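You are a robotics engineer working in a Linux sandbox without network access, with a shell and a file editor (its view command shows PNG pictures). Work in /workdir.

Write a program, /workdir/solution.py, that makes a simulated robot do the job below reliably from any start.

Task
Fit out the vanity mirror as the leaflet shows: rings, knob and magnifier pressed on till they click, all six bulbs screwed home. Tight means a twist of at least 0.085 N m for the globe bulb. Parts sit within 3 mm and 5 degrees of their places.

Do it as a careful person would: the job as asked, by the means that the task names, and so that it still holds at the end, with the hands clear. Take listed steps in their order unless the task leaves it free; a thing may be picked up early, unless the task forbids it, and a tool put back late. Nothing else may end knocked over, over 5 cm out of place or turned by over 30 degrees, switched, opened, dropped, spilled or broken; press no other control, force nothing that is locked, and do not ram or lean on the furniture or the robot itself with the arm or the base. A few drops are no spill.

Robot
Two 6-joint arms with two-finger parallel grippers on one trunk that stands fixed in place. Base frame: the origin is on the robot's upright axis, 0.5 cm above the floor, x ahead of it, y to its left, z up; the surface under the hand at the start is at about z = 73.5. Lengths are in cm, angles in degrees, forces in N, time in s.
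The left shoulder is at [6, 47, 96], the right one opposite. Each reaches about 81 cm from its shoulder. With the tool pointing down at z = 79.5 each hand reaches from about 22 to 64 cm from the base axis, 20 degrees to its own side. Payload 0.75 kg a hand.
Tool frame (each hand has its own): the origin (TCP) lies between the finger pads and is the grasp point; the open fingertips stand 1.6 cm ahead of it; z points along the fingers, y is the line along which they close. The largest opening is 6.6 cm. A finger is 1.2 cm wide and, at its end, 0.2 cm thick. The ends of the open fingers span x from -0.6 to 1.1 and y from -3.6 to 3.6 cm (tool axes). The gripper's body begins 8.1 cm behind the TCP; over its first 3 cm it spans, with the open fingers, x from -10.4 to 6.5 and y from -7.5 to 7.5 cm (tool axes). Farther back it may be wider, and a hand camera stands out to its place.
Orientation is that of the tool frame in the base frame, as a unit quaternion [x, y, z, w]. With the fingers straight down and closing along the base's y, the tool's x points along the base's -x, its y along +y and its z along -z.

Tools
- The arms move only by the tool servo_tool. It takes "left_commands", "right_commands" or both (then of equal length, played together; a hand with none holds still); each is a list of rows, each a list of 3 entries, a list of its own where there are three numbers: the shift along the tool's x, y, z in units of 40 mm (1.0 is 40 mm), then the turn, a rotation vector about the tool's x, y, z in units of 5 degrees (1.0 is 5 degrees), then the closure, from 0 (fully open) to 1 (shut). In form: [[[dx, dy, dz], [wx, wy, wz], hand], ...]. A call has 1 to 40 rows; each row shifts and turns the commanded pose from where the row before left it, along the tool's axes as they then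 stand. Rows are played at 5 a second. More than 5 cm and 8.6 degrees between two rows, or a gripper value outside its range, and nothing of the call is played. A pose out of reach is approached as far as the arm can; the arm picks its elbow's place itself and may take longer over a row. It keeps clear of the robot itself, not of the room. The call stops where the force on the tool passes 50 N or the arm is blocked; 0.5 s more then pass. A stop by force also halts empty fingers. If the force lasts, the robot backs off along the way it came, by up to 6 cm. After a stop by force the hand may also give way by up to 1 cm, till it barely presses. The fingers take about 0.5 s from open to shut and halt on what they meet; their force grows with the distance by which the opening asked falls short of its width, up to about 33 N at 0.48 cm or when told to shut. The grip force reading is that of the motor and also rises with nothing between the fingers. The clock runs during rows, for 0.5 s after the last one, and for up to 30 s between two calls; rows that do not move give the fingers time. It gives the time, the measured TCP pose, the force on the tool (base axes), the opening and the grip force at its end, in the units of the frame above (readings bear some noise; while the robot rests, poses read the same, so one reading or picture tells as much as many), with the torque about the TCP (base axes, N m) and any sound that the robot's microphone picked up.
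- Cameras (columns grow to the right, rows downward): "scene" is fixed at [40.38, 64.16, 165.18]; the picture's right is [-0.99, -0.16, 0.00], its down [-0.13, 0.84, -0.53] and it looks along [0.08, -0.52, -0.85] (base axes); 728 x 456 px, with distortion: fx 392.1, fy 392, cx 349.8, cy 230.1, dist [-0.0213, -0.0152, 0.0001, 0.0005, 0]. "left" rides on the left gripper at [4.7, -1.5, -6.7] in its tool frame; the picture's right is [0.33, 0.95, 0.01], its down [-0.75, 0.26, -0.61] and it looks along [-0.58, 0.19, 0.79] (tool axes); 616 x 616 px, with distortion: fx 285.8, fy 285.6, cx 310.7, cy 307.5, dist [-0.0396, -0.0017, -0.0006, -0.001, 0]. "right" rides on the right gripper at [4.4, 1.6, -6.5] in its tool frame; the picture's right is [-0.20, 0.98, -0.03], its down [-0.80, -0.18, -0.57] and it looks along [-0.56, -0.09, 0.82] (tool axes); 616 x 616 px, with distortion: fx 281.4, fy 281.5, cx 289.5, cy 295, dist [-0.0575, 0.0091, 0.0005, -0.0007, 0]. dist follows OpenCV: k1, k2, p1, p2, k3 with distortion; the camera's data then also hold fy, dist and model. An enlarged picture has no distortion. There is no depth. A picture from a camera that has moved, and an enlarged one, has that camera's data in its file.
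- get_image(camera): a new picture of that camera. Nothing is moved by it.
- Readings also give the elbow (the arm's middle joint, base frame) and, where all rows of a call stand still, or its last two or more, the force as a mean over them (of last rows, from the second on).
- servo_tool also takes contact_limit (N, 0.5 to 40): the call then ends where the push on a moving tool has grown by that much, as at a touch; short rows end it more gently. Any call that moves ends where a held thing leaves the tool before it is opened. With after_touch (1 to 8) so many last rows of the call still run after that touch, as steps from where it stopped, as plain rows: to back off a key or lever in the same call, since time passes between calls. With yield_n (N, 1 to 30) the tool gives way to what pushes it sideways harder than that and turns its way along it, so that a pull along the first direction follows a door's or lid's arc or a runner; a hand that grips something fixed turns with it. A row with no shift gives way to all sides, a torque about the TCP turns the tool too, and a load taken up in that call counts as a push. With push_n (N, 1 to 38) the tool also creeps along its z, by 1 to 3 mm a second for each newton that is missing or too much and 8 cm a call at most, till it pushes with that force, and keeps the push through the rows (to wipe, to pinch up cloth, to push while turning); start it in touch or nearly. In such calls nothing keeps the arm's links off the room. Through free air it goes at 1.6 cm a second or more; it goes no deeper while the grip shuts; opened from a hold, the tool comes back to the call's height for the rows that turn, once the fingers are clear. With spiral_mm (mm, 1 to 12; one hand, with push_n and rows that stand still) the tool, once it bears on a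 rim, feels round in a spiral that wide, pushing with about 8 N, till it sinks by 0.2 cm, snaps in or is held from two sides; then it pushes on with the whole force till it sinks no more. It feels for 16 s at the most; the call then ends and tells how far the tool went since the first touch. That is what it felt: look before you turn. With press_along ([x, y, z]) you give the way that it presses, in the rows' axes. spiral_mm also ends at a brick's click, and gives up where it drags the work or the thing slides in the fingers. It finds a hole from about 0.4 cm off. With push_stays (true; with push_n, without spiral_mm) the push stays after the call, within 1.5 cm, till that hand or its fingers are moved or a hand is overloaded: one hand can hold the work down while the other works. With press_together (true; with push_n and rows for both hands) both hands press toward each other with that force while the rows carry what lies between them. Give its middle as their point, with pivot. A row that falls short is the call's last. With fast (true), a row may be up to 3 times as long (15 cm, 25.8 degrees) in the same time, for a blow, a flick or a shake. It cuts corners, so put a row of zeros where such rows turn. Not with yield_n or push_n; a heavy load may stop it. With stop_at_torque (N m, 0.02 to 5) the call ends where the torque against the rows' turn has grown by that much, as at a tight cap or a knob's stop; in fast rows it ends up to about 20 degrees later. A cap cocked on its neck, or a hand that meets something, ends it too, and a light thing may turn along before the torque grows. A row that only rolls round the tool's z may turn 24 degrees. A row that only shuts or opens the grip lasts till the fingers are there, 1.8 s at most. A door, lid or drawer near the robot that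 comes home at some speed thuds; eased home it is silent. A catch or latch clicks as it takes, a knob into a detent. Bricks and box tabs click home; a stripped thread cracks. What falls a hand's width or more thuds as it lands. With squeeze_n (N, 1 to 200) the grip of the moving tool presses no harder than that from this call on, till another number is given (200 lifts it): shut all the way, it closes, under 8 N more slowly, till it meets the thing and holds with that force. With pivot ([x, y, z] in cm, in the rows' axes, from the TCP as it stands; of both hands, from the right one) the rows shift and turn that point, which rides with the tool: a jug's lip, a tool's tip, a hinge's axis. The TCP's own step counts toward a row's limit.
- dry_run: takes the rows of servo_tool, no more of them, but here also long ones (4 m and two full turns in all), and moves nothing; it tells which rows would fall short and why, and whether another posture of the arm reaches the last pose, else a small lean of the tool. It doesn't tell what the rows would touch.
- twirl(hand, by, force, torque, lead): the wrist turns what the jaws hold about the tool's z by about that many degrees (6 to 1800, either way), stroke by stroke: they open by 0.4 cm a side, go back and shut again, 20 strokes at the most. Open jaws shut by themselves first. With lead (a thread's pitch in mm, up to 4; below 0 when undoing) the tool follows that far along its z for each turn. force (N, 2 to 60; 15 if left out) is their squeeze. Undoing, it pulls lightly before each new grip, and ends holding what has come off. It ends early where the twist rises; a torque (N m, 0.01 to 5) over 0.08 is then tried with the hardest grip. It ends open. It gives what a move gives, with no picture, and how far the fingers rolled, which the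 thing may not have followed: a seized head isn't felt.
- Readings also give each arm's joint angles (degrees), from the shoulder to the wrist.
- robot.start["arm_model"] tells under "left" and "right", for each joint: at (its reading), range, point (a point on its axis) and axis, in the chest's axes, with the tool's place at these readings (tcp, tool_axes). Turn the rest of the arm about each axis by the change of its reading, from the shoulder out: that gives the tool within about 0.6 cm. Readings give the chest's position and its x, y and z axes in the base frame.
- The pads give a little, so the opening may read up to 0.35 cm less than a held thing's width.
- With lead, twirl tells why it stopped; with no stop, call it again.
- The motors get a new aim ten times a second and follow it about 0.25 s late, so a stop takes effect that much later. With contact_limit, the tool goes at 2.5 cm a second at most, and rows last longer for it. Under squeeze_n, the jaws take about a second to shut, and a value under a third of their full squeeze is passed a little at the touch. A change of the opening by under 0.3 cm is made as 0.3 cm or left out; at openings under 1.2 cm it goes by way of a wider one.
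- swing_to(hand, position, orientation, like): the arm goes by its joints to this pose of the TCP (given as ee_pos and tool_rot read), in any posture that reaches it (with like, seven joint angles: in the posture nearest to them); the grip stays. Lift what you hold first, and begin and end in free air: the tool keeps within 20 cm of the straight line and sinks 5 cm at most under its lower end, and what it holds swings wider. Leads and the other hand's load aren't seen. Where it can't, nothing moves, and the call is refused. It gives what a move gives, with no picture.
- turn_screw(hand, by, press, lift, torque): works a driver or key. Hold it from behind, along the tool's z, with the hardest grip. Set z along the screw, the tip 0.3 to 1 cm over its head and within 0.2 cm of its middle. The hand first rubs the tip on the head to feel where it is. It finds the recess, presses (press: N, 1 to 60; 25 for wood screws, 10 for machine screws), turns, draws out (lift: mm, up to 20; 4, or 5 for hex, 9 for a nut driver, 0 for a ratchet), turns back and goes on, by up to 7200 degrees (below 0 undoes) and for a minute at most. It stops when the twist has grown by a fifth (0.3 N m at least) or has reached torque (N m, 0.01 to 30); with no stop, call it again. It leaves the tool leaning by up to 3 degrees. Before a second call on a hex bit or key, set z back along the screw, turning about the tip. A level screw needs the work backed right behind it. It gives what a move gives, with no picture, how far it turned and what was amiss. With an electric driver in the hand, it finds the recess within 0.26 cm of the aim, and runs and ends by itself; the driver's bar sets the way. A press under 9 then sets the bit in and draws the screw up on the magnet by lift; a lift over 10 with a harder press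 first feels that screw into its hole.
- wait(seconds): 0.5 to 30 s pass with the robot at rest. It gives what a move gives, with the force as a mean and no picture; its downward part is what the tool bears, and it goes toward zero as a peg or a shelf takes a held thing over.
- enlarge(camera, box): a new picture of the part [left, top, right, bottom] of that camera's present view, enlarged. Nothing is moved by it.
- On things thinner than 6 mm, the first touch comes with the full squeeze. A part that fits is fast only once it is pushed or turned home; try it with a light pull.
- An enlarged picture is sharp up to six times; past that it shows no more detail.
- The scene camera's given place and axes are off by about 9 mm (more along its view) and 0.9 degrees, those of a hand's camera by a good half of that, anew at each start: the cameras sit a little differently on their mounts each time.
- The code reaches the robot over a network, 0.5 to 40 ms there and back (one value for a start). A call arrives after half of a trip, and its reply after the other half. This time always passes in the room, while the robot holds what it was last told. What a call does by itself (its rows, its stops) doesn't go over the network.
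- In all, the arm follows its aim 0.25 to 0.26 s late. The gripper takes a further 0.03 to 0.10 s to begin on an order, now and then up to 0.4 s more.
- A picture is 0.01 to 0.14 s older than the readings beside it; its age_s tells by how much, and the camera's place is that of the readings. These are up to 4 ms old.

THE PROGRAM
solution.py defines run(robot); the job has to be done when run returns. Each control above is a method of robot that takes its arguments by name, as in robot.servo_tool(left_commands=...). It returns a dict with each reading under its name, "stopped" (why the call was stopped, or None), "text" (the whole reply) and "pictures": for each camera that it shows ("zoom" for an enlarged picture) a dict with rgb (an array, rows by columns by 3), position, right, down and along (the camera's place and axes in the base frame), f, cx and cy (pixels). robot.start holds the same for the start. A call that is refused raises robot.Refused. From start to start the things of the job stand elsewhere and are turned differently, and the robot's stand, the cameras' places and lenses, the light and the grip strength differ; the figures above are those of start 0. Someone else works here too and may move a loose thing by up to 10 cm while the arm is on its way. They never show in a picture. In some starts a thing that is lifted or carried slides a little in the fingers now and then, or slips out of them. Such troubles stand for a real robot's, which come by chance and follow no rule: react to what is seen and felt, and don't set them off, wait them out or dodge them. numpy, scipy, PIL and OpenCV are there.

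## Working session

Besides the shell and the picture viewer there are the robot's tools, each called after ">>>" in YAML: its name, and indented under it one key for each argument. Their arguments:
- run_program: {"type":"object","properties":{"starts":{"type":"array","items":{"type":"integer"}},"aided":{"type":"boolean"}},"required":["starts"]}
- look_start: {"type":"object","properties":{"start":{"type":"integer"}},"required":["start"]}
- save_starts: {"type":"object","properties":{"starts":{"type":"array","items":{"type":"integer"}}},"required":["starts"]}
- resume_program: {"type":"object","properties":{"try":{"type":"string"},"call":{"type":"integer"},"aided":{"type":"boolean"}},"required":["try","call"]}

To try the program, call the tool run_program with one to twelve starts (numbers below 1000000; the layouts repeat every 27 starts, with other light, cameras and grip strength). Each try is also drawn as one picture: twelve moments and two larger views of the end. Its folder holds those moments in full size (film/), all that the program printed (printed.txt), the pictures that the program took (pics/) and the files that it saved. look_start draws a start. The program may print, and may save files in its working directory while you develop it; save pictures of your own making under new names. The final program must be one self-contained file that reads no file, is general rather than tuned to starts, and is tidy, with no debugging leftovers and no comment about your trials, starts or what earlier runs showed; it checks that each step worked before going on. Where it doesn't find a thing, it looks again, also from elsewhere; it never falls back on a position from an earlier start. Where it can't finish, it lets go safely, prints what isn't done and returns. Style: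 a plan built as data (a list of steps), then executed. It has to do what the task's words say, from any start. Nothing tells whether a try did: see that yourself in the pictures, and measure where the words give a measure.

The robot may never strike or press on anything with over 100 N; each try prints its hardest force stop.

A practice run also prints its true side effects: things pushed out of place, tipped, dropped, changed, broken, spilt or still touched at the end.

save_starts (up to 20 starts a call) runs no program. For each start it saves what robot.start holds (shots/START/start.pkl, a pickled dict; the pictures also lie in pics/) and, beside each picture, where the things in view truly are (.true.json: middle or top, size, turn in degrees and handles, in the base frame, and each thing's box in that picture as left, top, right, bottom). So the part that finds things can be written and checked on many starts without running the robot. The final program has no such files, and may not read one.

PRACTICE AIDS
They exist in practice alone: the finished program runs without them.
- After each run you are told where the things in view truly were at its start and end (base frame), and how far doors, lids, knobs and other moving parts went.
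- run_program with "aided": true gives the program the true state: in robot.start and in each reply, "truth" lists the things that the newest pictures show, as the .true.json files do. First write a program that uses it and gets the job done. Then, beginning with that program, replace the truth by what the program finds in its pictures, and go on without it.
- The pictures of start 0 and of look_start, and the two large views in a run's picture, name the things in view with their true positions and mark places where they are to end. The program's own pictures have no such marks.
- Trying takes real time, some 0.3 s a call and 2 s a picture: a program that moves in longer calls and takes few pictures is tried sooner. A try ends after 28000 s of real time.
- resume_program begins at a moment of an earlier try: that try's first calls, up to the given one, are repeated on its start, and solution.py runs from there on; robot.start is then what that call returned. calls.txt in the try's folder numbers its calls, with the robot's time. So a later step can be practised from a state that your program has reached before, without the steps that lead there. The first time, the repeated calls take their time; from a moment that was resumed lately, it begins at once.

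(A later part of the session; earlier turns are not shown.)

```bash
cd /workdir && cat src/f_search.py
```

```text
# ---------------------------------------------------------------- searching the table

CELL, CHART_CORNER, CHART_SIZE = 0.5, np.array([10.0, -75.0]), (190, 300)
CHART = CHART_CORNER + CELL * np.stack(np.indices(CHART_SIZE), -1)
USUAL_TABLE = 74.0

# Rectangles (left, near, right, far, weight) in a thing's own frame; each is laid over those before it.
MIRROR_PATCHES = [(-18.0, -16.5, 18.0, 16.5, -1.0), (-15.0, -13.5, 15.0, 13.5, 1.0), (-8.3, -6.4, 8.3, 12.2, -0.3)]
RACK_PATCHES = [(-8.0, -11.5, 8.0, 11.5, -1.0), (-6.2, -9.7, 6.2, 9.7, 1.0)]
LEAFLET_PATCHES = [(-4.0, -25.0, 2.0, 25.0, -1.0), (0.0, -21.0, 4.0, 21.0, 1.0)]


def chart_points(height):
    return np.dstack([CHART, np.broadcast_to(height, CHART_SIZE)])


def look_up(view, points, farthest=75.0):
    """The colours at these points, and whether the view shows them from near enough."""
    uv = view.project(points)
    near = (view.depth(points) > 1.0) & (np.linalg.norm(points - view.pose.p, axis=-1) < farthest)
    return view.sample(uv), view.shows(uv) & near


def colours_at(views, points):
    sights = [look_up(view, points, 55.0) for view in views]
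    return np.concatenate([colours[shown] for colours, shown in sights])


class Palette:
    """How one camera shows the green table and the mirror's white frame."""

    def __init__(self, views):
        colours = colours_at(views, chart_points(USUAL_TABLE))
        colours = colours[colours[:, 1] > 40.0]
        greenness = colours[:, 1] / (colours[:, 0] + 1.0)
        self.table = np.median(colours[greenness > np.percentile(greenness, 70)], axis=0)
        self.white = self.table * [2.2, 1.8, 2.0]

    def tones(self, colours):
        """How green these colours are, the table being 1, and how much yellower and lighter than white."""
        red, green, blue = np.moveaxis(np.log((colours + 8.0) / (self.white + 8.0)), -1, 0)
        table = np.log((self.table + 8.0) / (self.white + 8.0))
        return (green - red) / max(table[1] - table[0], 0.08), red - blue, green


def greenish(green, yellow, light):
    return ramp(green, 0.35, 0.65) * ramp(light, -1.7, -1.4)


def whitish(green, yellow, light):
    return ramp(green, 0.65, 0.4) * ramp(yellow, 0.45, 0.3) * ramp(light, -0.5, -0.25)


def golden(green, yellow, light):
    return ramp(green, 0.0, -0.4) * ramp(yellow, 0.15, 0.3)


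def gleaming(green, yellow, light):
    return np.maximum(golden(green, yellow, light), ramp(green, 0.65, 0.4) * ramp(light, -0.3, -0.1))


def black(green, yellow, light):
    return ramp(green, 0.9, 0.6) * ramp(yellow, 0.45, 0.3) * ramp(light, -0.55, -0.85)


def shaded(green, yellow, light):
    return ramp(light, -0.25, -0.5)


def glassy(green, yellow, light):
    return ramp(green, 0.65, 0.4) * ramp(yellow, 0.5, 0.35)


def chart_of(views, height, likeness):
    """A plan of the level at this height: 1 where the views show the likeness, -1 where they don't."""
    total, count = np.zeros(CHART_SIZE), np.zeros(CHART_SIZE)
    for view in views:
        colours, shown = look_up(view, chart_points(height))
        total += shown * (2.0 * likeness(*view.arm.palette.tones(colours)) - 1.0)
        count += shown
    return total / np.maximum(count, 1.0)


def best_place(chart, patches, yaws, height):
    """The upright pose at which the patches match the chart best, and how well, up to 1."""
    half = int(np.linalg.norm(np.abs(patches[0][:4]).reshape(2, 2).max(0)) / CELL) + 2
    offsets = CELL * (np.stack(np.indices((2 * half + 1,) * 2), -1) - half)
    best = (None, -1.0)
    for yaw in yaws:
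        local, kernel = offsets @ turn(Z * yaw)[:2, :2], np.zeros(offsets.shape[:2])
        for *corners, weight in patches:
            kernel[np.all((local >= corners[:2]) & (local <= corners[2:]), axis=-1)] = weight
        match = cv2.filter2D(chart, -1, kernel / np.abs(kernel).sum(), borderType=cv2.BORDER_CONSTANT)
        if match.max() > best[1]:
            best = (upright([*CHART.reshape(-1, 2)[match.argmax()], height], yaw), match.max())
    return best


def search_mirror(view, shape, height, covariance):
    """The best fit of the mirror anywhere in the view."""
    place, _ = best_place(chart_of([view], height, whitish), MIRROR_PATCHES, range(0, 360, 6), height)
    starts = [place @ upright(np.zeros(3), yaw) for yaw in (0.0, 90.0, 180.0, 270.0)]
    fits = [fit_pose(view, shape, start, covariance, (24, 18, 14, 10, 8, 6, 4, 3, 2, 2)) for start in starts]
    return max(fits, key=lambda fit: fit.support)


# ---------------------------------------------------------------- kinds of parts

RAYS = circle(1.0, 0.0, 12)


def disc_probes(kind, places, eye):
    """For an upright round part at each place: pairs of points just inside and just outside its outline,
    and a point on its near wall."""
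    beyond = (places - eye)[:, :2] @ RAYS[:, :2].T > 0.0
    return (places[:, None] + (kind.radius - 0.45) * RAYS + Z * kind.height,
            places[:, None] + (kind.radius + 0.6) * RAYS + Z * kind.height * beyond[..., None],
            places + kind.radius * units((eye - places) * [1, 1, 0]) + Z * kind.height / 2.0)


def ring_probes(kind, places, eye):
    return *disc_probes(kind, places, eye)[:2], places + Z * kind.height


def globe_probes(kind, places, eye):
    across = np.cross(places - eye, X)
    rays = RAYS[:, :2] @ units(np.stack([across, np.cross(places - eye, across)], 1))
    return places[:, None] + (kind.radius - 0.6) * rays, places[:, None] + (kind.radius + 0.6) * rays, places


@dataclass(frozen=True, eq=False)
class Kind:
    """`lying`, `entering` and `resting` are the heights of the part's frame: over the table, and over the
    mirror as it meets its peg or socket and when it has slid on."""
    name: str
    radius: float
    height: float
    body: np.ndarray
    contours: object
    probes: object
    likenesses: tuple
    lying: float
    entering: float
    resting: float
    squeeze: float

    @property
    def opening(self):
        return min(2.0 * self.radius + 1.2, FULL_OPENING)


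MAGNIFIER = Kind("magnifier", 2.7, 1.5, MAGNIFIER_BODY, magnifier_contours, disc_probes, (glassy, black), 0.0, 1.0, 0.1, 200)
KNOB = Kind("knob", 1.3, 1.8, KNOB_BODY, knob_contours, disc_probes, (black, black), 0.0, 1.0, 0.1, 200)
RING = Kind("ring", 1.9, 1.3, RING_BODY, ring_contours, ring_probes, (gleaming, shaded), 0.0, 1.6, 0.1, 200)
BULB = Kind("bulb", GLOBE_RADIUS, 2.0, GLOBE, bulb_contours, globe_probes, (whitish, whitish), 2.0, 6.1, 5.45, 14)
PARTS = ((MAGNIFIER, 1), (KNOB, 1), (RING, len(SOCKETS)), (BULB, len(SOCKETS)))
LYING_TILT, PROPPED_TILT, SCREWED_HOME, THREAD_PITCH = 78.0, 102.0, 4.58, 0.282


def evidence_of(kind, views, support, searched):
    """For each searched cell of the chart, how much the views look as if such a part lay there."""
    places = chart_points(support + kind.lying)[searched]
    total, count = np.zeros(CHART_SIZE), np.full(CHART_SIZE, 0.15)
    for view in views:
        inner, outer, mark = kind.probes(kind, places, view.pose.p)
        (inside, shown), tones = look_up(view, inner, 65.0), view.arm.palette.tones
        likeness = kind.likenesses[0](*tones(inside)) * shown
        likeness *= 0.4 + 0.6 * kind.likenesses[1](*tones(look_up(view, mark)[0]))[:, None]
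        likely, score = likeness.mean(1) > 0.2, np.zeros(len(places))
        edge = np.tanh(np.linalg.norm(inside[likely] - look_up(view, outer[likely])[0], axis=-1) / 30.0)
        score[likely] = np.sum(likeness[likely] * edge, axis=1) / shown[likely].sum(1)
        scores, weights = np.zeros(CHART_SIZE), np.zeros(CHART_SIZE)
        scores[searched] = score
        weights[searched] = ramp(shown.mean(1), 0.7, 1.0) * (35.0 / np.linalg.norm(places - view.pose.p, axis=1)) ** 2
        total += weights * 0.5 * (scores + cv2.dilate(scores, np.ones((3, 3))))
        count += weights
    return total / count


def bulb_at(position, top_heading, tilt):
    rotation = spin(Z, top_heading) @ spin(Y, tilt)
    return Pose(rotation, position + np.zeros(rotation.shape[:-1]))


def base_scores(view, poses):
    """How well the view shows a bulb's base at each of these poses: by its edges, and by the table it hides."""
    axis = poses(segment(-2.3 * Z, -4.0 * Z, 6))
    colours, shown = look_up(view, axis)
    green = np.mean(shown * greenish(*view.arm.palette.tones(colours)), axis=1)
    gap = max(1.5, 0.12 * view.pixels_per_cm(poses.p[0]))
    edges = [contrast(view, base_contours, poses[k], np.zeros((1, 3)), gap)[0] for k in range(len(poses.p))]
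    return np.array(edges) - 0.3 * green


def globe_centre(views, position):
    """Where the views' lines of sight to the globe near this position meet."""
    weights, sums = np.eye(3) * 0.01, position * 0.01
    for view in views:
        start = best_shift(view, globe_contours, upright(position), view.pose.R.T[:2], 1.4, 1.5)
        fit = fit_pose(view, globe_contours, start, spread([0.8] * 3, [0.1] * 3), (3, 2, 2))
        ray = unit(fit.pose.p - view.pose.p)
        weight = (np.eye(3) - 0.9 * np.outer(ray, ray)) * fit.support ** 4
        weights, sums = weights + weight, sums + weight @ fit.pose.p
    return np.linalg.solve(weights, sums)
```

```bash
cd /workdir && cat src/g_bench.py
```

```text
# ---------------------------------------------------------------- the bench

PLATFORM = np.transpose(combinations((-20.0, 19.5), (-62.0, 62.0), (83.5,)))
RACK_TOP = np.transpose(combinations((-6.3, 6.3), (-9.8, 9.8), (2.1,)))
# The leaflet's frame lies in the middle of its front foot; it leans back along x.
LEAFLET_LAYERS = [np.transpose(combinations((0.365 * (top - 2.0) - 0.8, 21.0), (-22.0, 22.0), (top,)))
                  for top in np.arange(2.0, 29.0, 2.0)]
SWEEP = ([FOLDED + WAIST * waist for waist in (0.0, 30.0, 60.0)]
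         + [STRETCHED + WAIST * waist for waist in (60.0, 45.0, 30.0, 15.0, 0.0)])


@dataclass(eq=False)
class Part:
    kind: Kind
    pose: Pose

    def solids(self):
        if self.kind is not BULB:
            return [self.pose(self.kind.body)]
        return [self.pose.p + circle(radius, height, 24) for radius, height in ((2.0, 0.9), (1.75, 1.5), (1.3, 2.0))]

    def base(self):
        return [self.pose(NECK), self.pose(THREAD)] if self.kind is BULB else []


@dataclass(eq=False)
class Step:
    """One part to be fitted: `placed` once it is on its peg or socket, `done` once it is fast."""
    kind: Kind
    seat: np.ndarray
    placed: bool = False
    done: bool = False


def cells_of(points, cell=CELL):
    return np.round((np.asarray(points)[..., :2] - CHART_CORNER) / cell).astype(np.int32)


def paint(chart, points, value, cell=CELL):
    """Fills the convex outline of these points in a chart."""
    cv2.fillConvexPoly(chart, cv2.convexHull(cells_of(points, cell)[:, ::-1].copy()), float(value))


def disc(radius):
    return cv2.getStructuringElement(cv2.MORPH_ELLIPSE, (2 * round(radius) + 1,) * 2)


class Terrain:
    """The height of everything on the table, widened by each of some margins."""

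    FINE, MARGINS, PRICES = CELL / 2.0, (0.25, 0.75, 1.25, 2.0), (np.inf, 6.0, 2.0, 0.7)

    def __init__(self, table, solids):
        heights = np.full(2 * np.array(CHART_SIZE), table, np.float32)
        for points in sorted(solids, key=lambda points: points[:, 2].max()):
            paint(heights, points, points[:, 2].max(), self.FINE)
        self.layers = np.dstack([cv2.dilate(heights, disc(margin / self.FINE)) for margin in self.MARGINS])

    def gaps(self, points):
        """How far each point is above each layer."""
        cells = np.clip(cells_of(points, self.FINE), 0, np.array(self.layers.shape[:2]) - 1)
        return points[..., 2:] - self.layers[cells[..., 0], cells[..., 1]]

    def cramp(self, tools, opening):
        """A price for how near the gripper comes to things at each tool pose; infinite if it would touch."""
        near = np.any(self.gaps(tools(finger_points(opening))) < 0.0, axis=-2)
        near |= np.any(self.gaps(tools(GRIPPER_BODY)) < self.MARGINS, axis=-2)
        return np.where(near, self.PRICES, 0.0).max(-1)

    def clears(self, points):
        return self.gaps(points)[..., -1].min() > 1.5


class Bench:
    """The two arms and what they have seen of the table."""

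    def __init__(self, robot):
        self.calibration = Calibration()
        self.arms = [Arm(robot, hand, self.calibration) for hand in SIDE]
        self.plan, self.loose = [], []
        self.rack = self.leaflet = self.on_table = None

    @property
    def mirror(self):
        return self.calibration.mirror()

    @property
    def table(self):
        return self.mirror.p[2] - PLATE_HEIGHT

    def mounted(self):
        return [Part(step.kind, self.mirror @ upright(step.seat + Z * self.height_of(step)))
                for step in self.plan if step.placed]

    @staticmethod
    def height_of(step):
        return SCREWED_HOME if step.kind is BULB and step.done else step.kind.resting

    def terrain(self, without=None):
        things = [self.mirror(SOCKET_BODY + socket) for socket in SOCKETS]
        things += [self.mirror(peg + circle(0.5, PEG_HEIGHT)) for peg in (THIN_PEG, THICK_PEG)]
        for part in self.loose + self.mounted():
            things += part.base() + (part.solids() if part is not without else [])
        things += [self.rack(RACK_TOP)] if self.rack else []
        things += [self.leaflet(layer) for layer in LEAFLET_LAYERS] if self.leaflet else []
        return Terrain(self.table, [PLATFORM, self.mirror(PLATE_TOP)] + [points + Z * 0.2 for points in things])

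    def supports(self):
        """A chart of the heights on which a part can lie."""
        heights = np.full(CHART_SIZE, self.table)
        for points in ([self.rack(RACK_TOP)] if self.rack else []) + [self.mirror(PLATE_TOP)]:
            paint(heights, points, points[0, 2])
        return heights

    # ------------------------------------------------------------ following the mirror

    def mirror_contours(self, view, pose):
        contours = plate_contours(view, pose)
        placed = [step for step in self.plan if step.placed]
        for socket in SOCKETS:
            if not any(step.seat is socket for step in placed):
                contours += outline(view, pose, SOCKET_BODY + socket, BLUE)
        for step in placed:
            if step.kind is not BULB:
                contours += outline(view, pose, step.kind.body + step.seat, BLUE)
        return contours

    def hide(self, view, held=None):
        """Places a view and marks in it what stands in front of the mirror."""
        view.place()
        for part in self.loose + self.mounted():
            if part.kind is BULB:
                view.cover(part.pose(GLOBE), 4)
                view.cover(part.pose(np.r_[NECK, THREAD]) if part in self.loose else part.pose(NECK))
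        if held is not None:
            for points in [held.pose(held.kind.body)] + held.base():
                view.cover(points, 6)

    def follow_mirror(self, view, held=None):
        """Fits the mirror to a view, searching ever more widely, and learns from it. Tells whether it was found."""
        self.hide(view, held)
        expected, shape = self.mirror, self.mirror_contours
        doubt = self.calibration.expectation(view.arm.hand, view.q)
        deviation = math.sqrt(doubt[0, 0] + doubt[1, 1])
        loose = 9.0 * doubt + spread(1.0, 1.0, 0.0, 0.0, 0.0, 4.0)
        start = best_shift(view, shape, expected, [X, Y], np.clip(3.0 * deviation, 0.3, 2.5))
        fit = fit_pose(view, shape, expected, 9.0 * doubt, (8, 6, 4, 3, 2, 2), start)
        if fit.support < 0.75:
            starts = [best_shift(view, shape, expected @ upright(np.zeros(3), yaw), [X, Y], 2.0, 3.0) for yaw in (0, -3, 3)]
            fits = [fit_pose(view, shape, expected, loose, (18, 14, 10, 8, 6, 4, 3, 2, 2), start) for start in starts]
            fit = max(fits + [fit], key=lambda other: other.support + 0.1 * (other is fit))
        if fit.support < 0.6:
            fit = search_mirror(view, shape, expected.p[2], loose)
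            fit.support *= fit.matches > 150
        if fit.support < 0.6 or fit.matches < 40:
            return False
        miss = expected.step_to(fit.pose)
        self.calibration.loosen_mirror(2.0 * max(norm(miss[:2]) - 3.0 * deviation, 0.0),
                                       2.0 * max(abs(miss[5]) - 3.0 * math.sqrt(doubt[5, 5]), 0.0))
        self.calibration.learn(view.arm.hand, view.q, fit)
        view.place()
        return True

    def faces_mirror(self, view):
        return look_up(view, self.mirror(box_points((-13.0, 13.0), (-11.0, 11.0), (0.0, 0.0))), 55.0)[1].mean() > 0.5

    # ------------------------------------------------------------ looking over the table

    def sweep(self, arm):
        views = []
        for posture in SWEEP:
            arm.swing(posture)
            views.append(arm.look())
        arm.swing(HOME)
        return views

    def get_to_know(self):
        """Finds the mirror, calibrates each arm on it and takes stock of the table."""
        views = []
        for arm in self.arms:
            arm.jump(HOME)
        for arm in self.arms:
            own = self.sweep(arm)
            if arm.find_mount(own) < 0.5:
                raise Trouble(f"the {arm.hand} camera does not show its fingers")
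            for view in own:
                view.place()
            arm.palette = Palette(own)
            views += own
        self.find_mirror(views)
        for arm in self.arms:
            for back, height, lean, roll in ((14.0, 13.0, 0.0, 50.0), (14.0, 13.0, 0.0, -50.0), (8.0, 12.0, 30.0, 0.0)):
                toward = outward(arm.hand, self.mirror.p)
                pose = leaning(upright(self.mirror.p, toward)([-back, 0.0, height]), toward, lean, roll)
                if np.isfinite(arm.strain(pose)):
                    arm.swing(arm.joints(pose))
                    self.follow_mirror(arm.look())
            arm.swing(HOME)
        self.take_stock(views)

    def find_mirror(self, views):
        height, fits = USUAL_TABLE + PLATE_HEIGHT, []
        for view in views:
            view.place()
            fits.append(search_mirror(view, self.mirror_contours, height, spread([1.5] * 3, [4.0] * 3)))
        merits = [fit.matches * (fit.support > 0.7) for fit in fits]
        if max(merits) < 120:
            raise Trouble("the mirror is nowhere to be seen")
        best = fits[np.argmax(merits)].pose
        self.calibration.place_mirror(upright([*best.p[:2], height], heading(best.R[:, 0])), [3.0, 3.0, 0.8, 6.0])
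        for k in np.argsort(merits)[::-1]:
            if merits[k] >= 120:
                self.follow_mirror(views[k])

    def survey(self):
        """Looks over the whole table again, starting with both arms at home."""
        self.loose, views = [], [view for arm in self.arms for view in self.sweep(arm)]
        self.calibration.loosen_mirror(0.3, 1.0)
        for view in views:
            if self.faces_mirror(view):
                self.follow_mirror(view)
        self.take_stock(views)

    def take_stock(self, views):
        """Finds the table's outline, the leaflet, the rack and the parts that are still loose."""
        self.loose = []
        for view in views:
            self.hide(view)
        for arm in self.arms:
            frame = self.mirror(np.concatenate([segment([x, -12.5, 0.0], [x, 12.5, 0.0], 20) for x in (-14.2, 14.2)]))
            whites = colours_at([view for view in views if view.arm is arm], frame)
            arm.palette.white = np.median(whites, axis=0) if len(whites) > 10 else arm.palette.white
        self.rack, green = self.find_rack(views), chart_of(views, self.table, greenish) > 0.3
        _, labels, stats, _ = cv2.connectedComponentsWithStats(cv2.morphologyEx(np.uint8(green), cv2.MORPH_OPEN, disc(2)))
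        large = 1 + np.flatnonzero(stats[1:, cv2.CC_STAT_AREA] > 600)
        self.on_table = np.zeros(CHART_SIZE, np.uint8)
        paint(self.on_table, np.r_[CHART[np.isin(labels, large)], self.mirror(PLATE_TOP)[:, :2]], 1)
        self.leaflet = self.find_leaflet(views)
        searched = cv2.dilate(self.on_table, disc(2))
        for points in [self.mirror(seat + circle(2.0, 0.0)) for seat in SOCKETS] + [p.solids()[0] for p in self.mounted()]:
            paint(searched, points, 0)
        for view in views:
            self.hide(view)
            if self.leaflet:
                view.cover(self.leaflet(np.r_[LEAFLET_LAYERS[0] * [1, 1, 0] + X, LEAFLET_LAYERS[-1][:2]]))
        for kind, count in PARTS:
            self.find_parts(views, kind, count - sum(part.kind is kind for part in self.mounted()), searched)

    def find_rack(self, views):
        place, match = best_place(chart_of(views, self.table + 2.1, golden), RACK_PATCHES, range(0, 180, 2), self.table)
        return place if match > 0.5 else None

    def find_leaflet(self, views):
        for view in views:
            for points in [self.mirror(np.r_[PLATE_TOP, PLATE_TOP - Z * PLATE_HEIGHT])]:
                view.cover(points, 5)
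        chart = -chart_of(views, self.table, greenish) * cv2.erode(self.on_table, disc(3))
        place, match = best_place(chart, LEAFLET_PATCHES, range(-40, 41, 2), self.table)
        return place if match > 0.3 else None

    def find_parts(self, views, kind, count, searched):
        if count == 0:
            return
        supports = self.supports()
        evidence = evidence_of(kind, views, supports, searched > 0) * np.where(supports > self.table, 0.8, 1.0)
        for _ in range(count):
            cell = np.unravel_index(evidence.argmax(), CHART_SIZE)
            if evidence[cell] < 0.4:
                break
            pose = upright(np.r_[CHART[cell], supports[cell] + kind.lying])
            self.loose.append(Part(kind, self.lie_of_bulb(views, pose.p) if kind is BULB else pose))
            self.loose[-1].ev = evidence[cell]  # DEV
            paint(evidence, pose(circle(1.7 * kind.radius, 0.0)), 0.0)
            paint(searched, pose(circle(kind.radius + 0.8, 0.0)), 0)
        self.next_ev = getattr(self, "next_ev", []) + [evidence.max()]  # DEV

    def support_under(self, points):
        return self.supports()[tuple(np.clip(cells_of(points), 0, np.array(CHART_SIZE) - 1).T)]

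    def lie_of_bulb(self, views, position, before=None):
        """The pose of a bulb whose globe is about here, by where the nearest views show its base."""
        views = [view for view in views if look_up(view, position + circle(2.5, 0.0, 12))[1].mean() > 0.7]
        views = sorted(views, key=lambda view: norm(view.pose.p - position))[:5]
        if before is None:
            position = globe_centre(views, globe_centre(views, position))
        floor = self.support_under(position)
        if self.table < floor < self.mirror.p[2] and position[2] - floor > 2.55:
            return upright(position)
        headings, tilts = combinations(range(0, 360, 8), (LYING_TILT, PROPPED_TILT))
        poses = bulb_at(position, headings, tilts)
        propped = self.support_under(poses(-3.3 * Z)) > position[2] - 1.0
        scores = -0.1 * (propped != (tilts == PROPPED_TILT))
        if before is not None:
            scores += 0.25 * (poses.R[:, :, 2] @ before.R[:, 2] > 0.97)
        for view in views:
            centre = fit_pose(view, globe_contours, upright(position), spread([0.3] * 3, [0.1] * 3), (5, 3, 2)).pose.p
            scores += base_scores(view, poses.shifted(centre - position)) / len(views)
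        return poses[scores.argmax()]
```

```bash
cd /workdir && for f in exp/dev.py exp/e7.py exp/e10.py exp/e9.py exp/e12.py tmp/lib.py tmp/off.py tmp/c5.py tmp/r1.py; do echo "#### $f"; cat $f; done
```

```text
#### exp/dev.py


import pickle, time, traceback
np.set_printoptions(precision=2,suppress=True,linewidth=200)
LOG=[]
class Spy:
    def __init__(s,robot): s.robot=robot; s.start=robot.start; s.Refused=robot.Refused; s.n=0; s.truth=robot.start.get('truth'); LOG.append(dict(call='start',r=robot.start))
    def __getattr__(s,name):
        def f(**kw):
            r=getattr(s.robot,name)(**kw); s.n+=1; s.last=r
            if r.get('truth'): s.truth=r['truth']
            q=dict(r)
            if 'pictures' in q: q['pictures']={k:{**v,'rgb':cv2.imencode('.webp',np.asarray(v['rgb'],np.uint8),[cv2.IMWRITE_WEBP_QUALITY,101])[1]} for k,v in q['pictures'].items()}
            LOG.append(dict(call=name,n=s.n,kw=kw,r=q)); return r
        return f
def note(tag,**kw): LOG.append(dict(call='note',tag=tag,**copy.deepcopy(kw)))
def things(T,name): return [t for t in T if t['name']==name]
def run(robot):
    try: main(Spy(robot))
    except Exception: traceback.print_exc(file=__import__('sys').stdout)
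    pickle.dump(LOG,open('log.pkl','wb'))
#### exp/e7.py
def main(robot):
    T=robot.start['truth']; C,A=setup(robot,('right',)); a=A['right']; tz=C.mirror().p[2]-PLATE_HEIGHT
    rings=sorted(things(T,'trim ring'),key=lambda t:radius('right',t['centre']))
    jobs=[(KNOB,things(T,'dimmer knob')[0],THIN_PEG,1.0),(MAGNIFIER,things(T,'magnifying mirror')[0],THICK_PEG,1.0),(RING,rings[0],SOCKETS[3],1.6),(RING,rings[1],SOCKETS[4],1.6)]
    for n,(kind,t,seat,top) in enumerate(jobs):
        P=upright([*t['centre'][:2],tz]); R=leaning(P.p,outward('right',P.p),0).R
        travel(a,holding(R,P.p+Z*.8),7); f=find(a,kind,P,1.,f'find{n}'); 
        if f.support<.6:
            t=min(things(robot.truth,t['name']),key=lambda u:norm(np.subtract(u['centre'],t['centre']))); P=upright([*t['centre'][:2],tz]); travel(a,holding(R,P.p+Z*.8),7); f=find(a,kind,P,1.,f'find{n}')
        print(kind.name,f.support,f.pose.p-P.p); P=f.pose
        G=holding(R,P.p+Z*.8); a.glide(G.shifted(Z*3)); f=find(a,kind,P,.3); print(f.support,f.pose.p-P.p); P=f.pose; G=holding(R,P.p+Z*.8)
        a.glide(G,1); report(a,'at',G); a.grip(0,200); report(a,'shut',G); held=a.pose.inverse()@P; held.p[1]=0
        a.glide(G.shifted(Z*7),2)
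        v=a.look(); H=a.pose@held; f=fit_pose(v,kind.contours,H,spread([.15]*3,[1.5]*3),(8,5,3,2,2)); print('in hand',f.support,H.step_to(f.pose),np.sqrt(np.diag(f.covariance))); shot(v,kind,f.pose,f'hand{n}'); held=a.pose.inverse()@f.pose
        S=C.mirror()(seat); R=leaning(S,outward('right',S),0).R; R=turn_between(R@held.R[:,2],Z)@R
        def at(h): return Pose(R,C.mirror()(seat)+Z*h-R@held.p)
        travel(a,at(top),5); a.glide(at(top+2)); v,s,e=see(a,C,hide=(a.pose@held)(lathe((kind.radius,0),(kind.radius,kind.height)))); print('mirror',s,e)
        for k in range(2):
            a.glide(at(top+.25),1); report(a,'practice',at(top+.25),held.p); a.glide(at(top+2.2))
        a.follow(a.line(at(top-.4),1),free=False); report(a,'in',at(0),held.p)
        for h in np.r_[np.arange(top-.7,0,-.3),np.arange(0,-1.6,-.2)]:
            a.follow([a.joints(at(h))]*3,free=False) if False else a.send([a.joints(at(h))+a.lead()]*3); report(a,f'h{h:.1f}',at(0),held.p)
            if a.force[2]>33 or 'click' in a.text or a.stopped: break
        if n==0: print(a.text)
        a.send([a.q+a.lead()]*2); a.grip(6.6); a.glide(a.pose.shifted(Z*6),2); a.look()
    a.swing(HOME); a.look()
#### exp/e10.py
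def main(robot):
    T=robot.start['truth']; C,A=setup(robot,('left',)); a=A['left']; tz=C.mirror().p[2]-PLATE_HEIGHT
    hold=lambda R,p: Pose(R,p-R@GLOBE)
    for n,(xy,seat,aside,L2) in enumerate((([42.7,39.7,75],SOCKETS[2],35,25),([30.5,21.8,75],SOCKETS[0],-50,0))):
        P=bulbpose(near(robot,np.array(xy))) if n else bulbpose(min(things(T,'globe bulb'),key=lambda t:norm(np.subtract(t['centre'],xy))))
        for k in range(2):
            R=leaning(P.p,heading(-P.R[:,2]),38,180).R
            if a.joints(hold(R,P.p)) is None: R=turn(Z*-15)@R
            print('q',a.joints(hold(R,P.p)))
            travel(a,hold(R,P.p),8); a.glide(hold(R,P.p).shifted(Z*4)); v=a.look(); P=bulbpose(near(robot,P.p))
        v=zoom(a,P.p,5,v); st=best_shift(v,BULB.contours,P,[X,Y],.4,4)
        f=fit_pose(v,BULB.contours,P,spread([.3]*3,[6]*3),(10,8,6,4,3),st); shot(v,BULB,f.pose,f'find{n}'); print(f.support,f.pose.p-P.p,angle_between(f.pose.R[:,2],Z),angle_between(P.R[:,2],Z),angle_between(f.pose.R[:,2],P.R[:,2])); P=f.pose; G=hold(R,P.p)
        a.glide(G,1); report(a,'at',G,GLOBE); a.grip(0,12,7); report(a,'shut',G,GLOBE); held=a.pose.inverse()@P; held.p[1]=0
        a.glide(G.shifted(Z*9),1.5)
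        S=C.mirror()(seat); L=angle_between(-held.R[:,2],Z); R=leaning(S,outward('left',S)+aside,L).R; R=turn_between(R@held.R[:,2],Z)@R; tip=held(BULB_TIP)
        def at(h): return Pose(R,C.mirror()(seat)+Z*h-R@tip)
        print('L',L,a.joints(at(1)))
        for k in range(2):
            if k: a.glide(a.pose.shifted(Z*6),3); a.swing(a.joints(at(9))); a.glide(at(3.6))
            v0=a.look(); t=near(robot,a.pose(GLOBE)); H=a.pose@held; v=zoom(a,H([0,0,-1]),4,v0); f=fit_pose(v,BULB.contours,H,spread([.15]*3,[4]*3),(14,10,8,5,4,3))
            print('in hand',f.support,H.step_to(f.pose),'tip err',f.pose(BULB_TIP)-bulbpose(t)(BULB_TIP),'ang',angle_between(f.pose.R[:,2],bulbpose(t).R[:,2]),brief(t),np.sqrt(np.diag(f.covariance))); shot(v,BULB,f.pose,f'hand{n}{k}'); held=a.pose.inverse()@f.pose
            R=turn_between(R@held.R[:,2],Z)@R; tip=held(BULB_TIP)
        v,s,e=see(a,C,view=v0,hide=(a.pose@held)(lathe((2,-2),(2,2),(.8,-4.5)))); print('mirror',s,e)
        a.glide(at(1.9),1); report(a,'over',at(0),tip); a.look(); print(brief(near(robot,S)))
        for h in np.arange(1.4,0,-.3):
            a.send([a.joints(at(h))+a.lead()]*3); report(a,f'h{h:.2f}',at(0),tip)
            if a.force[2]>7 or a.stopped: break
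        a.look(); print(brief(near(robot,S)))
        a.grip(5.2); a.look(); print('open',brief(near(robot,S)))
        span=50 if L2 else 150
        def pose(az,h): S=C.mirror()(seat); return hold(leaning(S,outward('left',S)+(az if L2 else 0),L2,0 if L2 else -az).R,S+Z*h)
        h=5.45; a.glide(a.pose.shifted(Z*4),2); a.swing(a.joints(pose(span,h+4))); a.glide(pose(span,h))
        for k in range(14):
            e0=a.pose(GLOBE)-pose(span,h)(GLOBE); a.grip(0,12,6); e1=a.pose(GLOBE)-pose(span,h)(GLOBE); h1=max(4.57,h-.282*2*span/360); N=int(2*span/6)
            path=[a.joints(pose(span-2*span*s,h+(h1-h)*s)) for s in np.linspace(0,1,N+1)[1:]]
            if k==1:
                for j in range(0,N,4): a.follow(path[j:j+4],free=False); print('     mid',a.pose(GLOBE)-pose(0,h)(GLOBE),a.force,a.torque)
            else: a.follow(path,free=False)
            h=h1; tq=a.torque.copy(); f=a.force.copy(); e2=a.pose(GLOBE)-pose(-span,h)(GLOBE); a.grip(5.2,None,3); a.look(); print(k,e0,e1,e2,f,tq,a.torque[2],brief(near(robot,S)))
            if tq[2]>.25 and h<4.7: break
            a.follow([a.joints(pose(-span+2*span*s,h)) for s in np.r_[np.linspace(0,1,N+1)[1:],1]])
        a.glide(a.pose.shifted(Z*7),2); a.grip(6.6); a.look()
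    a.swing(HOME); a.look()
#### exp/e9.py
def main(robot):
    C=Calibration(); C.state[:22]=[-0.33,0.11,-0.11,1.27,0.28,0.31,0.02,0,0,0,-0.04,0.01,-0.01,-0.16,0.17,-0.01,0.12,0.15,-0.08,0,-0.13,0.01]
    d=pickle.load(open('/workdir/shots/25/start.pkl','rb')); st=robot.start; robot.start=d; a=Arm(robot,'left',C); a.read(st); a.command=a.q.copy(); a.way[:]=-1
    S=np.array([33.68,7.1,80.58]); R=leaning(S,outward('left',S),0,100).R
    a.glide(a.pose.shifted(Z*6),2); a.jump(a.q)
    def at(ang,h=0): Q=turn(Z*-ang)@R; return Pose(Q,S+Z*h-Q@[0.2,0,.3])
    R=leaning(S,outward('left',S),0,-40).R
    a.swing(a.joints(at(0,5))); a.glide(at(0)); report(a,'at',at(0))
    for sq in (0,6,10,15,20,200):
        if sq: a.grip(0,sq,7)
        T=[];Ld=[]
        for k in range(1,9):
            c=a.command.copy(); c[5]+=-4*1 if False else 4*np.sign(a.joints(at(10))[5]-a.joints(at(0))[5]); a.send([c]*2); T.append(a.torque[2]); Ld.append(c[5]-a.q[5])
            if 'heard' in a.text: print('HEARD',a.text[-60:])
        a.look(); print(sq,'w',a.opening,robot.last is None,np.array(T),np.array(Ld),brief(near(robot,S)),a.force, LOG[-3]['r'].get('left_grip_force') if 'r' in LOG[-3] else '')
        a.grip(5.0); c=a.command.copy(); c[5]-=32*np.sign(a.joints(at(10))[5]-a.joints(at(0))[5]); a.send([c]*2); a.look(); print('  open',brief(near(robot,S)))
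#### exp/e12.py
def main(robot):
    Bench.take_stock=lambda *a: None
    B=Bench(robot); B.get_to_know()
#### tmp/lib.py
import sys,pickle,glob,json,os,time; sys.path.insert(0,'/workdir/tmp')
for f in sorted(glob.glob('/workdir/src/*.py')): exec(compile(open(f).read(),f,'exec'))
np.set_printoptions(precision=2,suppress=True,linewidth=200)
from montage import montage
def campose(pic):
    u,_,vt=np.linalg.svd(np.array([pic['right'],pic['down'],pic['along']],float).T); return Pose(u@vt,np.array(pic['position'],float))
def bgr(v): return np.clip(v.image[...,::-1],0,255).astype(np.uint8).copy()
def dots(im,uv,c=(0,0,255),r=1):
    for u in np.reshape(uv,(-1,2)): cv2.circle(im,(int(u[0]*16),int(u[1]*16)),int(r*16),c,-1,cv2.LINE_AA,4)
def drawfit(im,v,shape,pose,c=(0,0,255),r=1): dots(im,v.project(pose(gather(v,pose,shape(v,pose))[0])),c,r)
#### tmp/off.py
exec(open('/workdir/tmp/lib.py').read())
NAMES={'trim ring':RING,'dimmer knob':KNOB,'magnifying mirror':MAGNIFIER,'globe bulb':BULB}
class Replay:
    """plays a log back: pictures by order, readings from the last move before each picture"""
    class Refused(Exception): pass
    def __init__(s,run):
        s.L=[e for e in pickle.load(open(f'/workdir/runs/{run}/log.pkl','rb')) if e['call']!='note']; s.start=s.L[0]['r']; s.i=1; s.T=[]
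        for e in s.L[:60]:
            for t in e['r'].get('truth') or []:
                if not any(t['name']==u['name'] and norm(np.subtract(t['centre'],u['centre']))<.5 for u in s.T): s.T.append(t)
    def nextpic(s):
        return next(k for k in range(s.i,len(s.L)) if s.L[k]['call'] in('get_image','enlarge'))
    def move(s,**kw):
        try: k=s.nextpic()
        except StopIteration: k=len(s.L)
        return next(e['r'] for e in s.L[k-1::-1] if 'left_ee_pos' in e['r'])
    servo_tool=swing_to=move
    def get_image(s,**kw):
        k=s.nextpic(); s.i=k+1; return unpack(s.L[k]['r'])
    enlarge=get_image
def unpack(r): return {**r,'pictures':{n:{**v,'rgb':cv2.imdecode(v['rgb'],1) if v['rgb'].ndim<3 else v['rgb']} for n,v in r['pictures'].items()}}
def bulbpose(t):
    R=turn(Z*(t['yaw']-90))@turn(Y*t['tilt']); return Pose(R,np.array(t['centre'])+1.25*R[:,2])
def truepose(t):
    k=NAMES[t['name']]; return bulbpose(t) if k is BULB else upright(np.array(t['centre'])-Z*k.height/2)
#### tmp/c5.py
exec(open('tmp/off.py').read())
ts=Bench.take_stock
def keep(s,views): s.views=views; t0=time.time(); ts(s,views); s.dt=time.time()-t0
Bench.take_stock=keep
def check(B,T):
    m=[t for t in T if t['name']=='vanity mirror'][0]; D=upright(np.add(m['centre'],[0,0,.5]),m['yaw'])@B.mirror.inverse(); used=set(); E=[];AX=[];bad=[]
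    for t in T:
        if t['name'] not in NAMES: continue
        P=truepose(t); c=[p for p in B.loose if p.kind is NAMES[t['name']]]; p=min(c,key=lambda p:norm((D@p.pose).p-P.p)) if c else None
        e=norm(flat((D@p.pose).p-P.p)) if p else 9
        if e>1.5: bad.append((t['name'],t['centre'])); continue
        used.add(p); E.append(e)
        if p.kind is BULB: AX.append((round(angle_between((D@p.pose).R[:,2],P.R[:,2])),round((D@p.pose).p[2]-P.p[2],1)))
    r=[t for t in T if t['name']=='bulb rack'][0]; R=D@B.rack if B.rack else None
    print(f'  err {np.mean(E):.2f} {np.max(E):.2f} axes',' '.join(f'{a}/{z}' for a,z in AX),'rack',R and ((R.p-r['centre'])[:2],round((heading(R.R[:,0])-r['yaw']+90)%180-90)),'leaf',bool(B.leaflet),'ev',np.array([min(p.ev for p in B.loose if p.kind is k) for k,_ in PARTS]),np.array(B.next_ev),'MISS',bad,'FALSE',[(p.kind.name,p.pose.p) for p in B.loose if p not in used])
def plan_image(B):
    t=B.terrain(); im=cv2.applyColorMap(np.uint8(np.clip((t.layers[...,0]-B.table)*25,0,255)),cv2.COLORMAP_JET); best=np.zeros(CHART_SIZE+(3,)); w=np.zeros(CHART_SIZE)+1e-9
    for v in B.views:
        v.place(); P=chart_points(B.table); c,s=look_up(v,P); k=s*(30/np.linalg.norm(P-v.pose.p,axis=-1))**8; best+=c*k[...,None]; w+=k
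    pic=cv2.resize(np.uint8(best/w[...,None])[...,::-1],None,fx=2,fy=2); ed=cv2.Canny(np.uint8(np.clip((t.layers[...,0]-B.table)*25,0,255)),20,40); pic[ed>0]=(0,0,255)
    pic[cv2.Canny(cv2.resize(B.on_table*255,None,fx=2,fy=2,interpolation=0),20,40)>0]=(255,255,0); return pic[::-1,::-1].copy()
if 'ARGV' not in globals():
  ims=[]
  for n in sys.argv[1:] or (30,35,42,48,50,49,27,39):
    rb=Replay(f'018_start{n}'); B=Bench(rb); t0=time.time(); B.get_to_know(); print(n,round(time.time()-t0),round(B.dt),end=''); check(B,rb.T); ims.append(plan_image(B))
    for a in B.arms: a.robot=None
  montage(ims,'tmp/m0.png',3,1)
#### tmp/r1.py
import json,glob,os
for f in('a_base','b_vision','c_shapes'): exec(open(f'src/{f}.py').read())
np.set_printoptions(precision=0,suppress=True,linewidth=200)
def truth(n):
    T=[]
    for f in glob.glob(f'shots/{n}/pics/*.true.json')+glob.glob(f'shots/{n}/*.true.json'):
        d=json.load(open(f)); d=d if isinstance(d,list) else d.get('things',d)
        for t in d:
            if not any(t['name']==u['name'] and norm(np.subtract(t.get('centre',t.get('top')),u.get('centre',u.get('top'))))<.5 for u in T): T.append(t)
    return T
if __name__=='__main__':
  def r(h,p): return norm(flat(np.array(p)-shoulder(h)))
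  for n in range(27):
    T=truth(n); m=[t for t in T if t['name']=='vanity mirror']
    if not m: continue
    M=upright(m[0]['centre'],m[0]['yaw'])
    S=[M(s) for s in SOCKETS]
    print(n,np.array(m[0]['centre'][:2]),round(m[0]['yaw']),'sock',' '.join(f"{r('left',s):.0f}/{r('right',s):.0f}" for s in S),'peg',' '.join(f"{r('left',M(s)):.0f}/{r('right',M(s)):.0f}" for s in(THICK_PEG,THIN_PEG)),
      'small',np.array([f([r('right',t['centre']) for t in T if t['name'] in('trim ring','dimmer knob','magnifying mirror')] or [0]) for f in(min,max)]),'bulb',np.sort([r('left',t['centre']) for t in T if t['name']=='globe bulb']))
```

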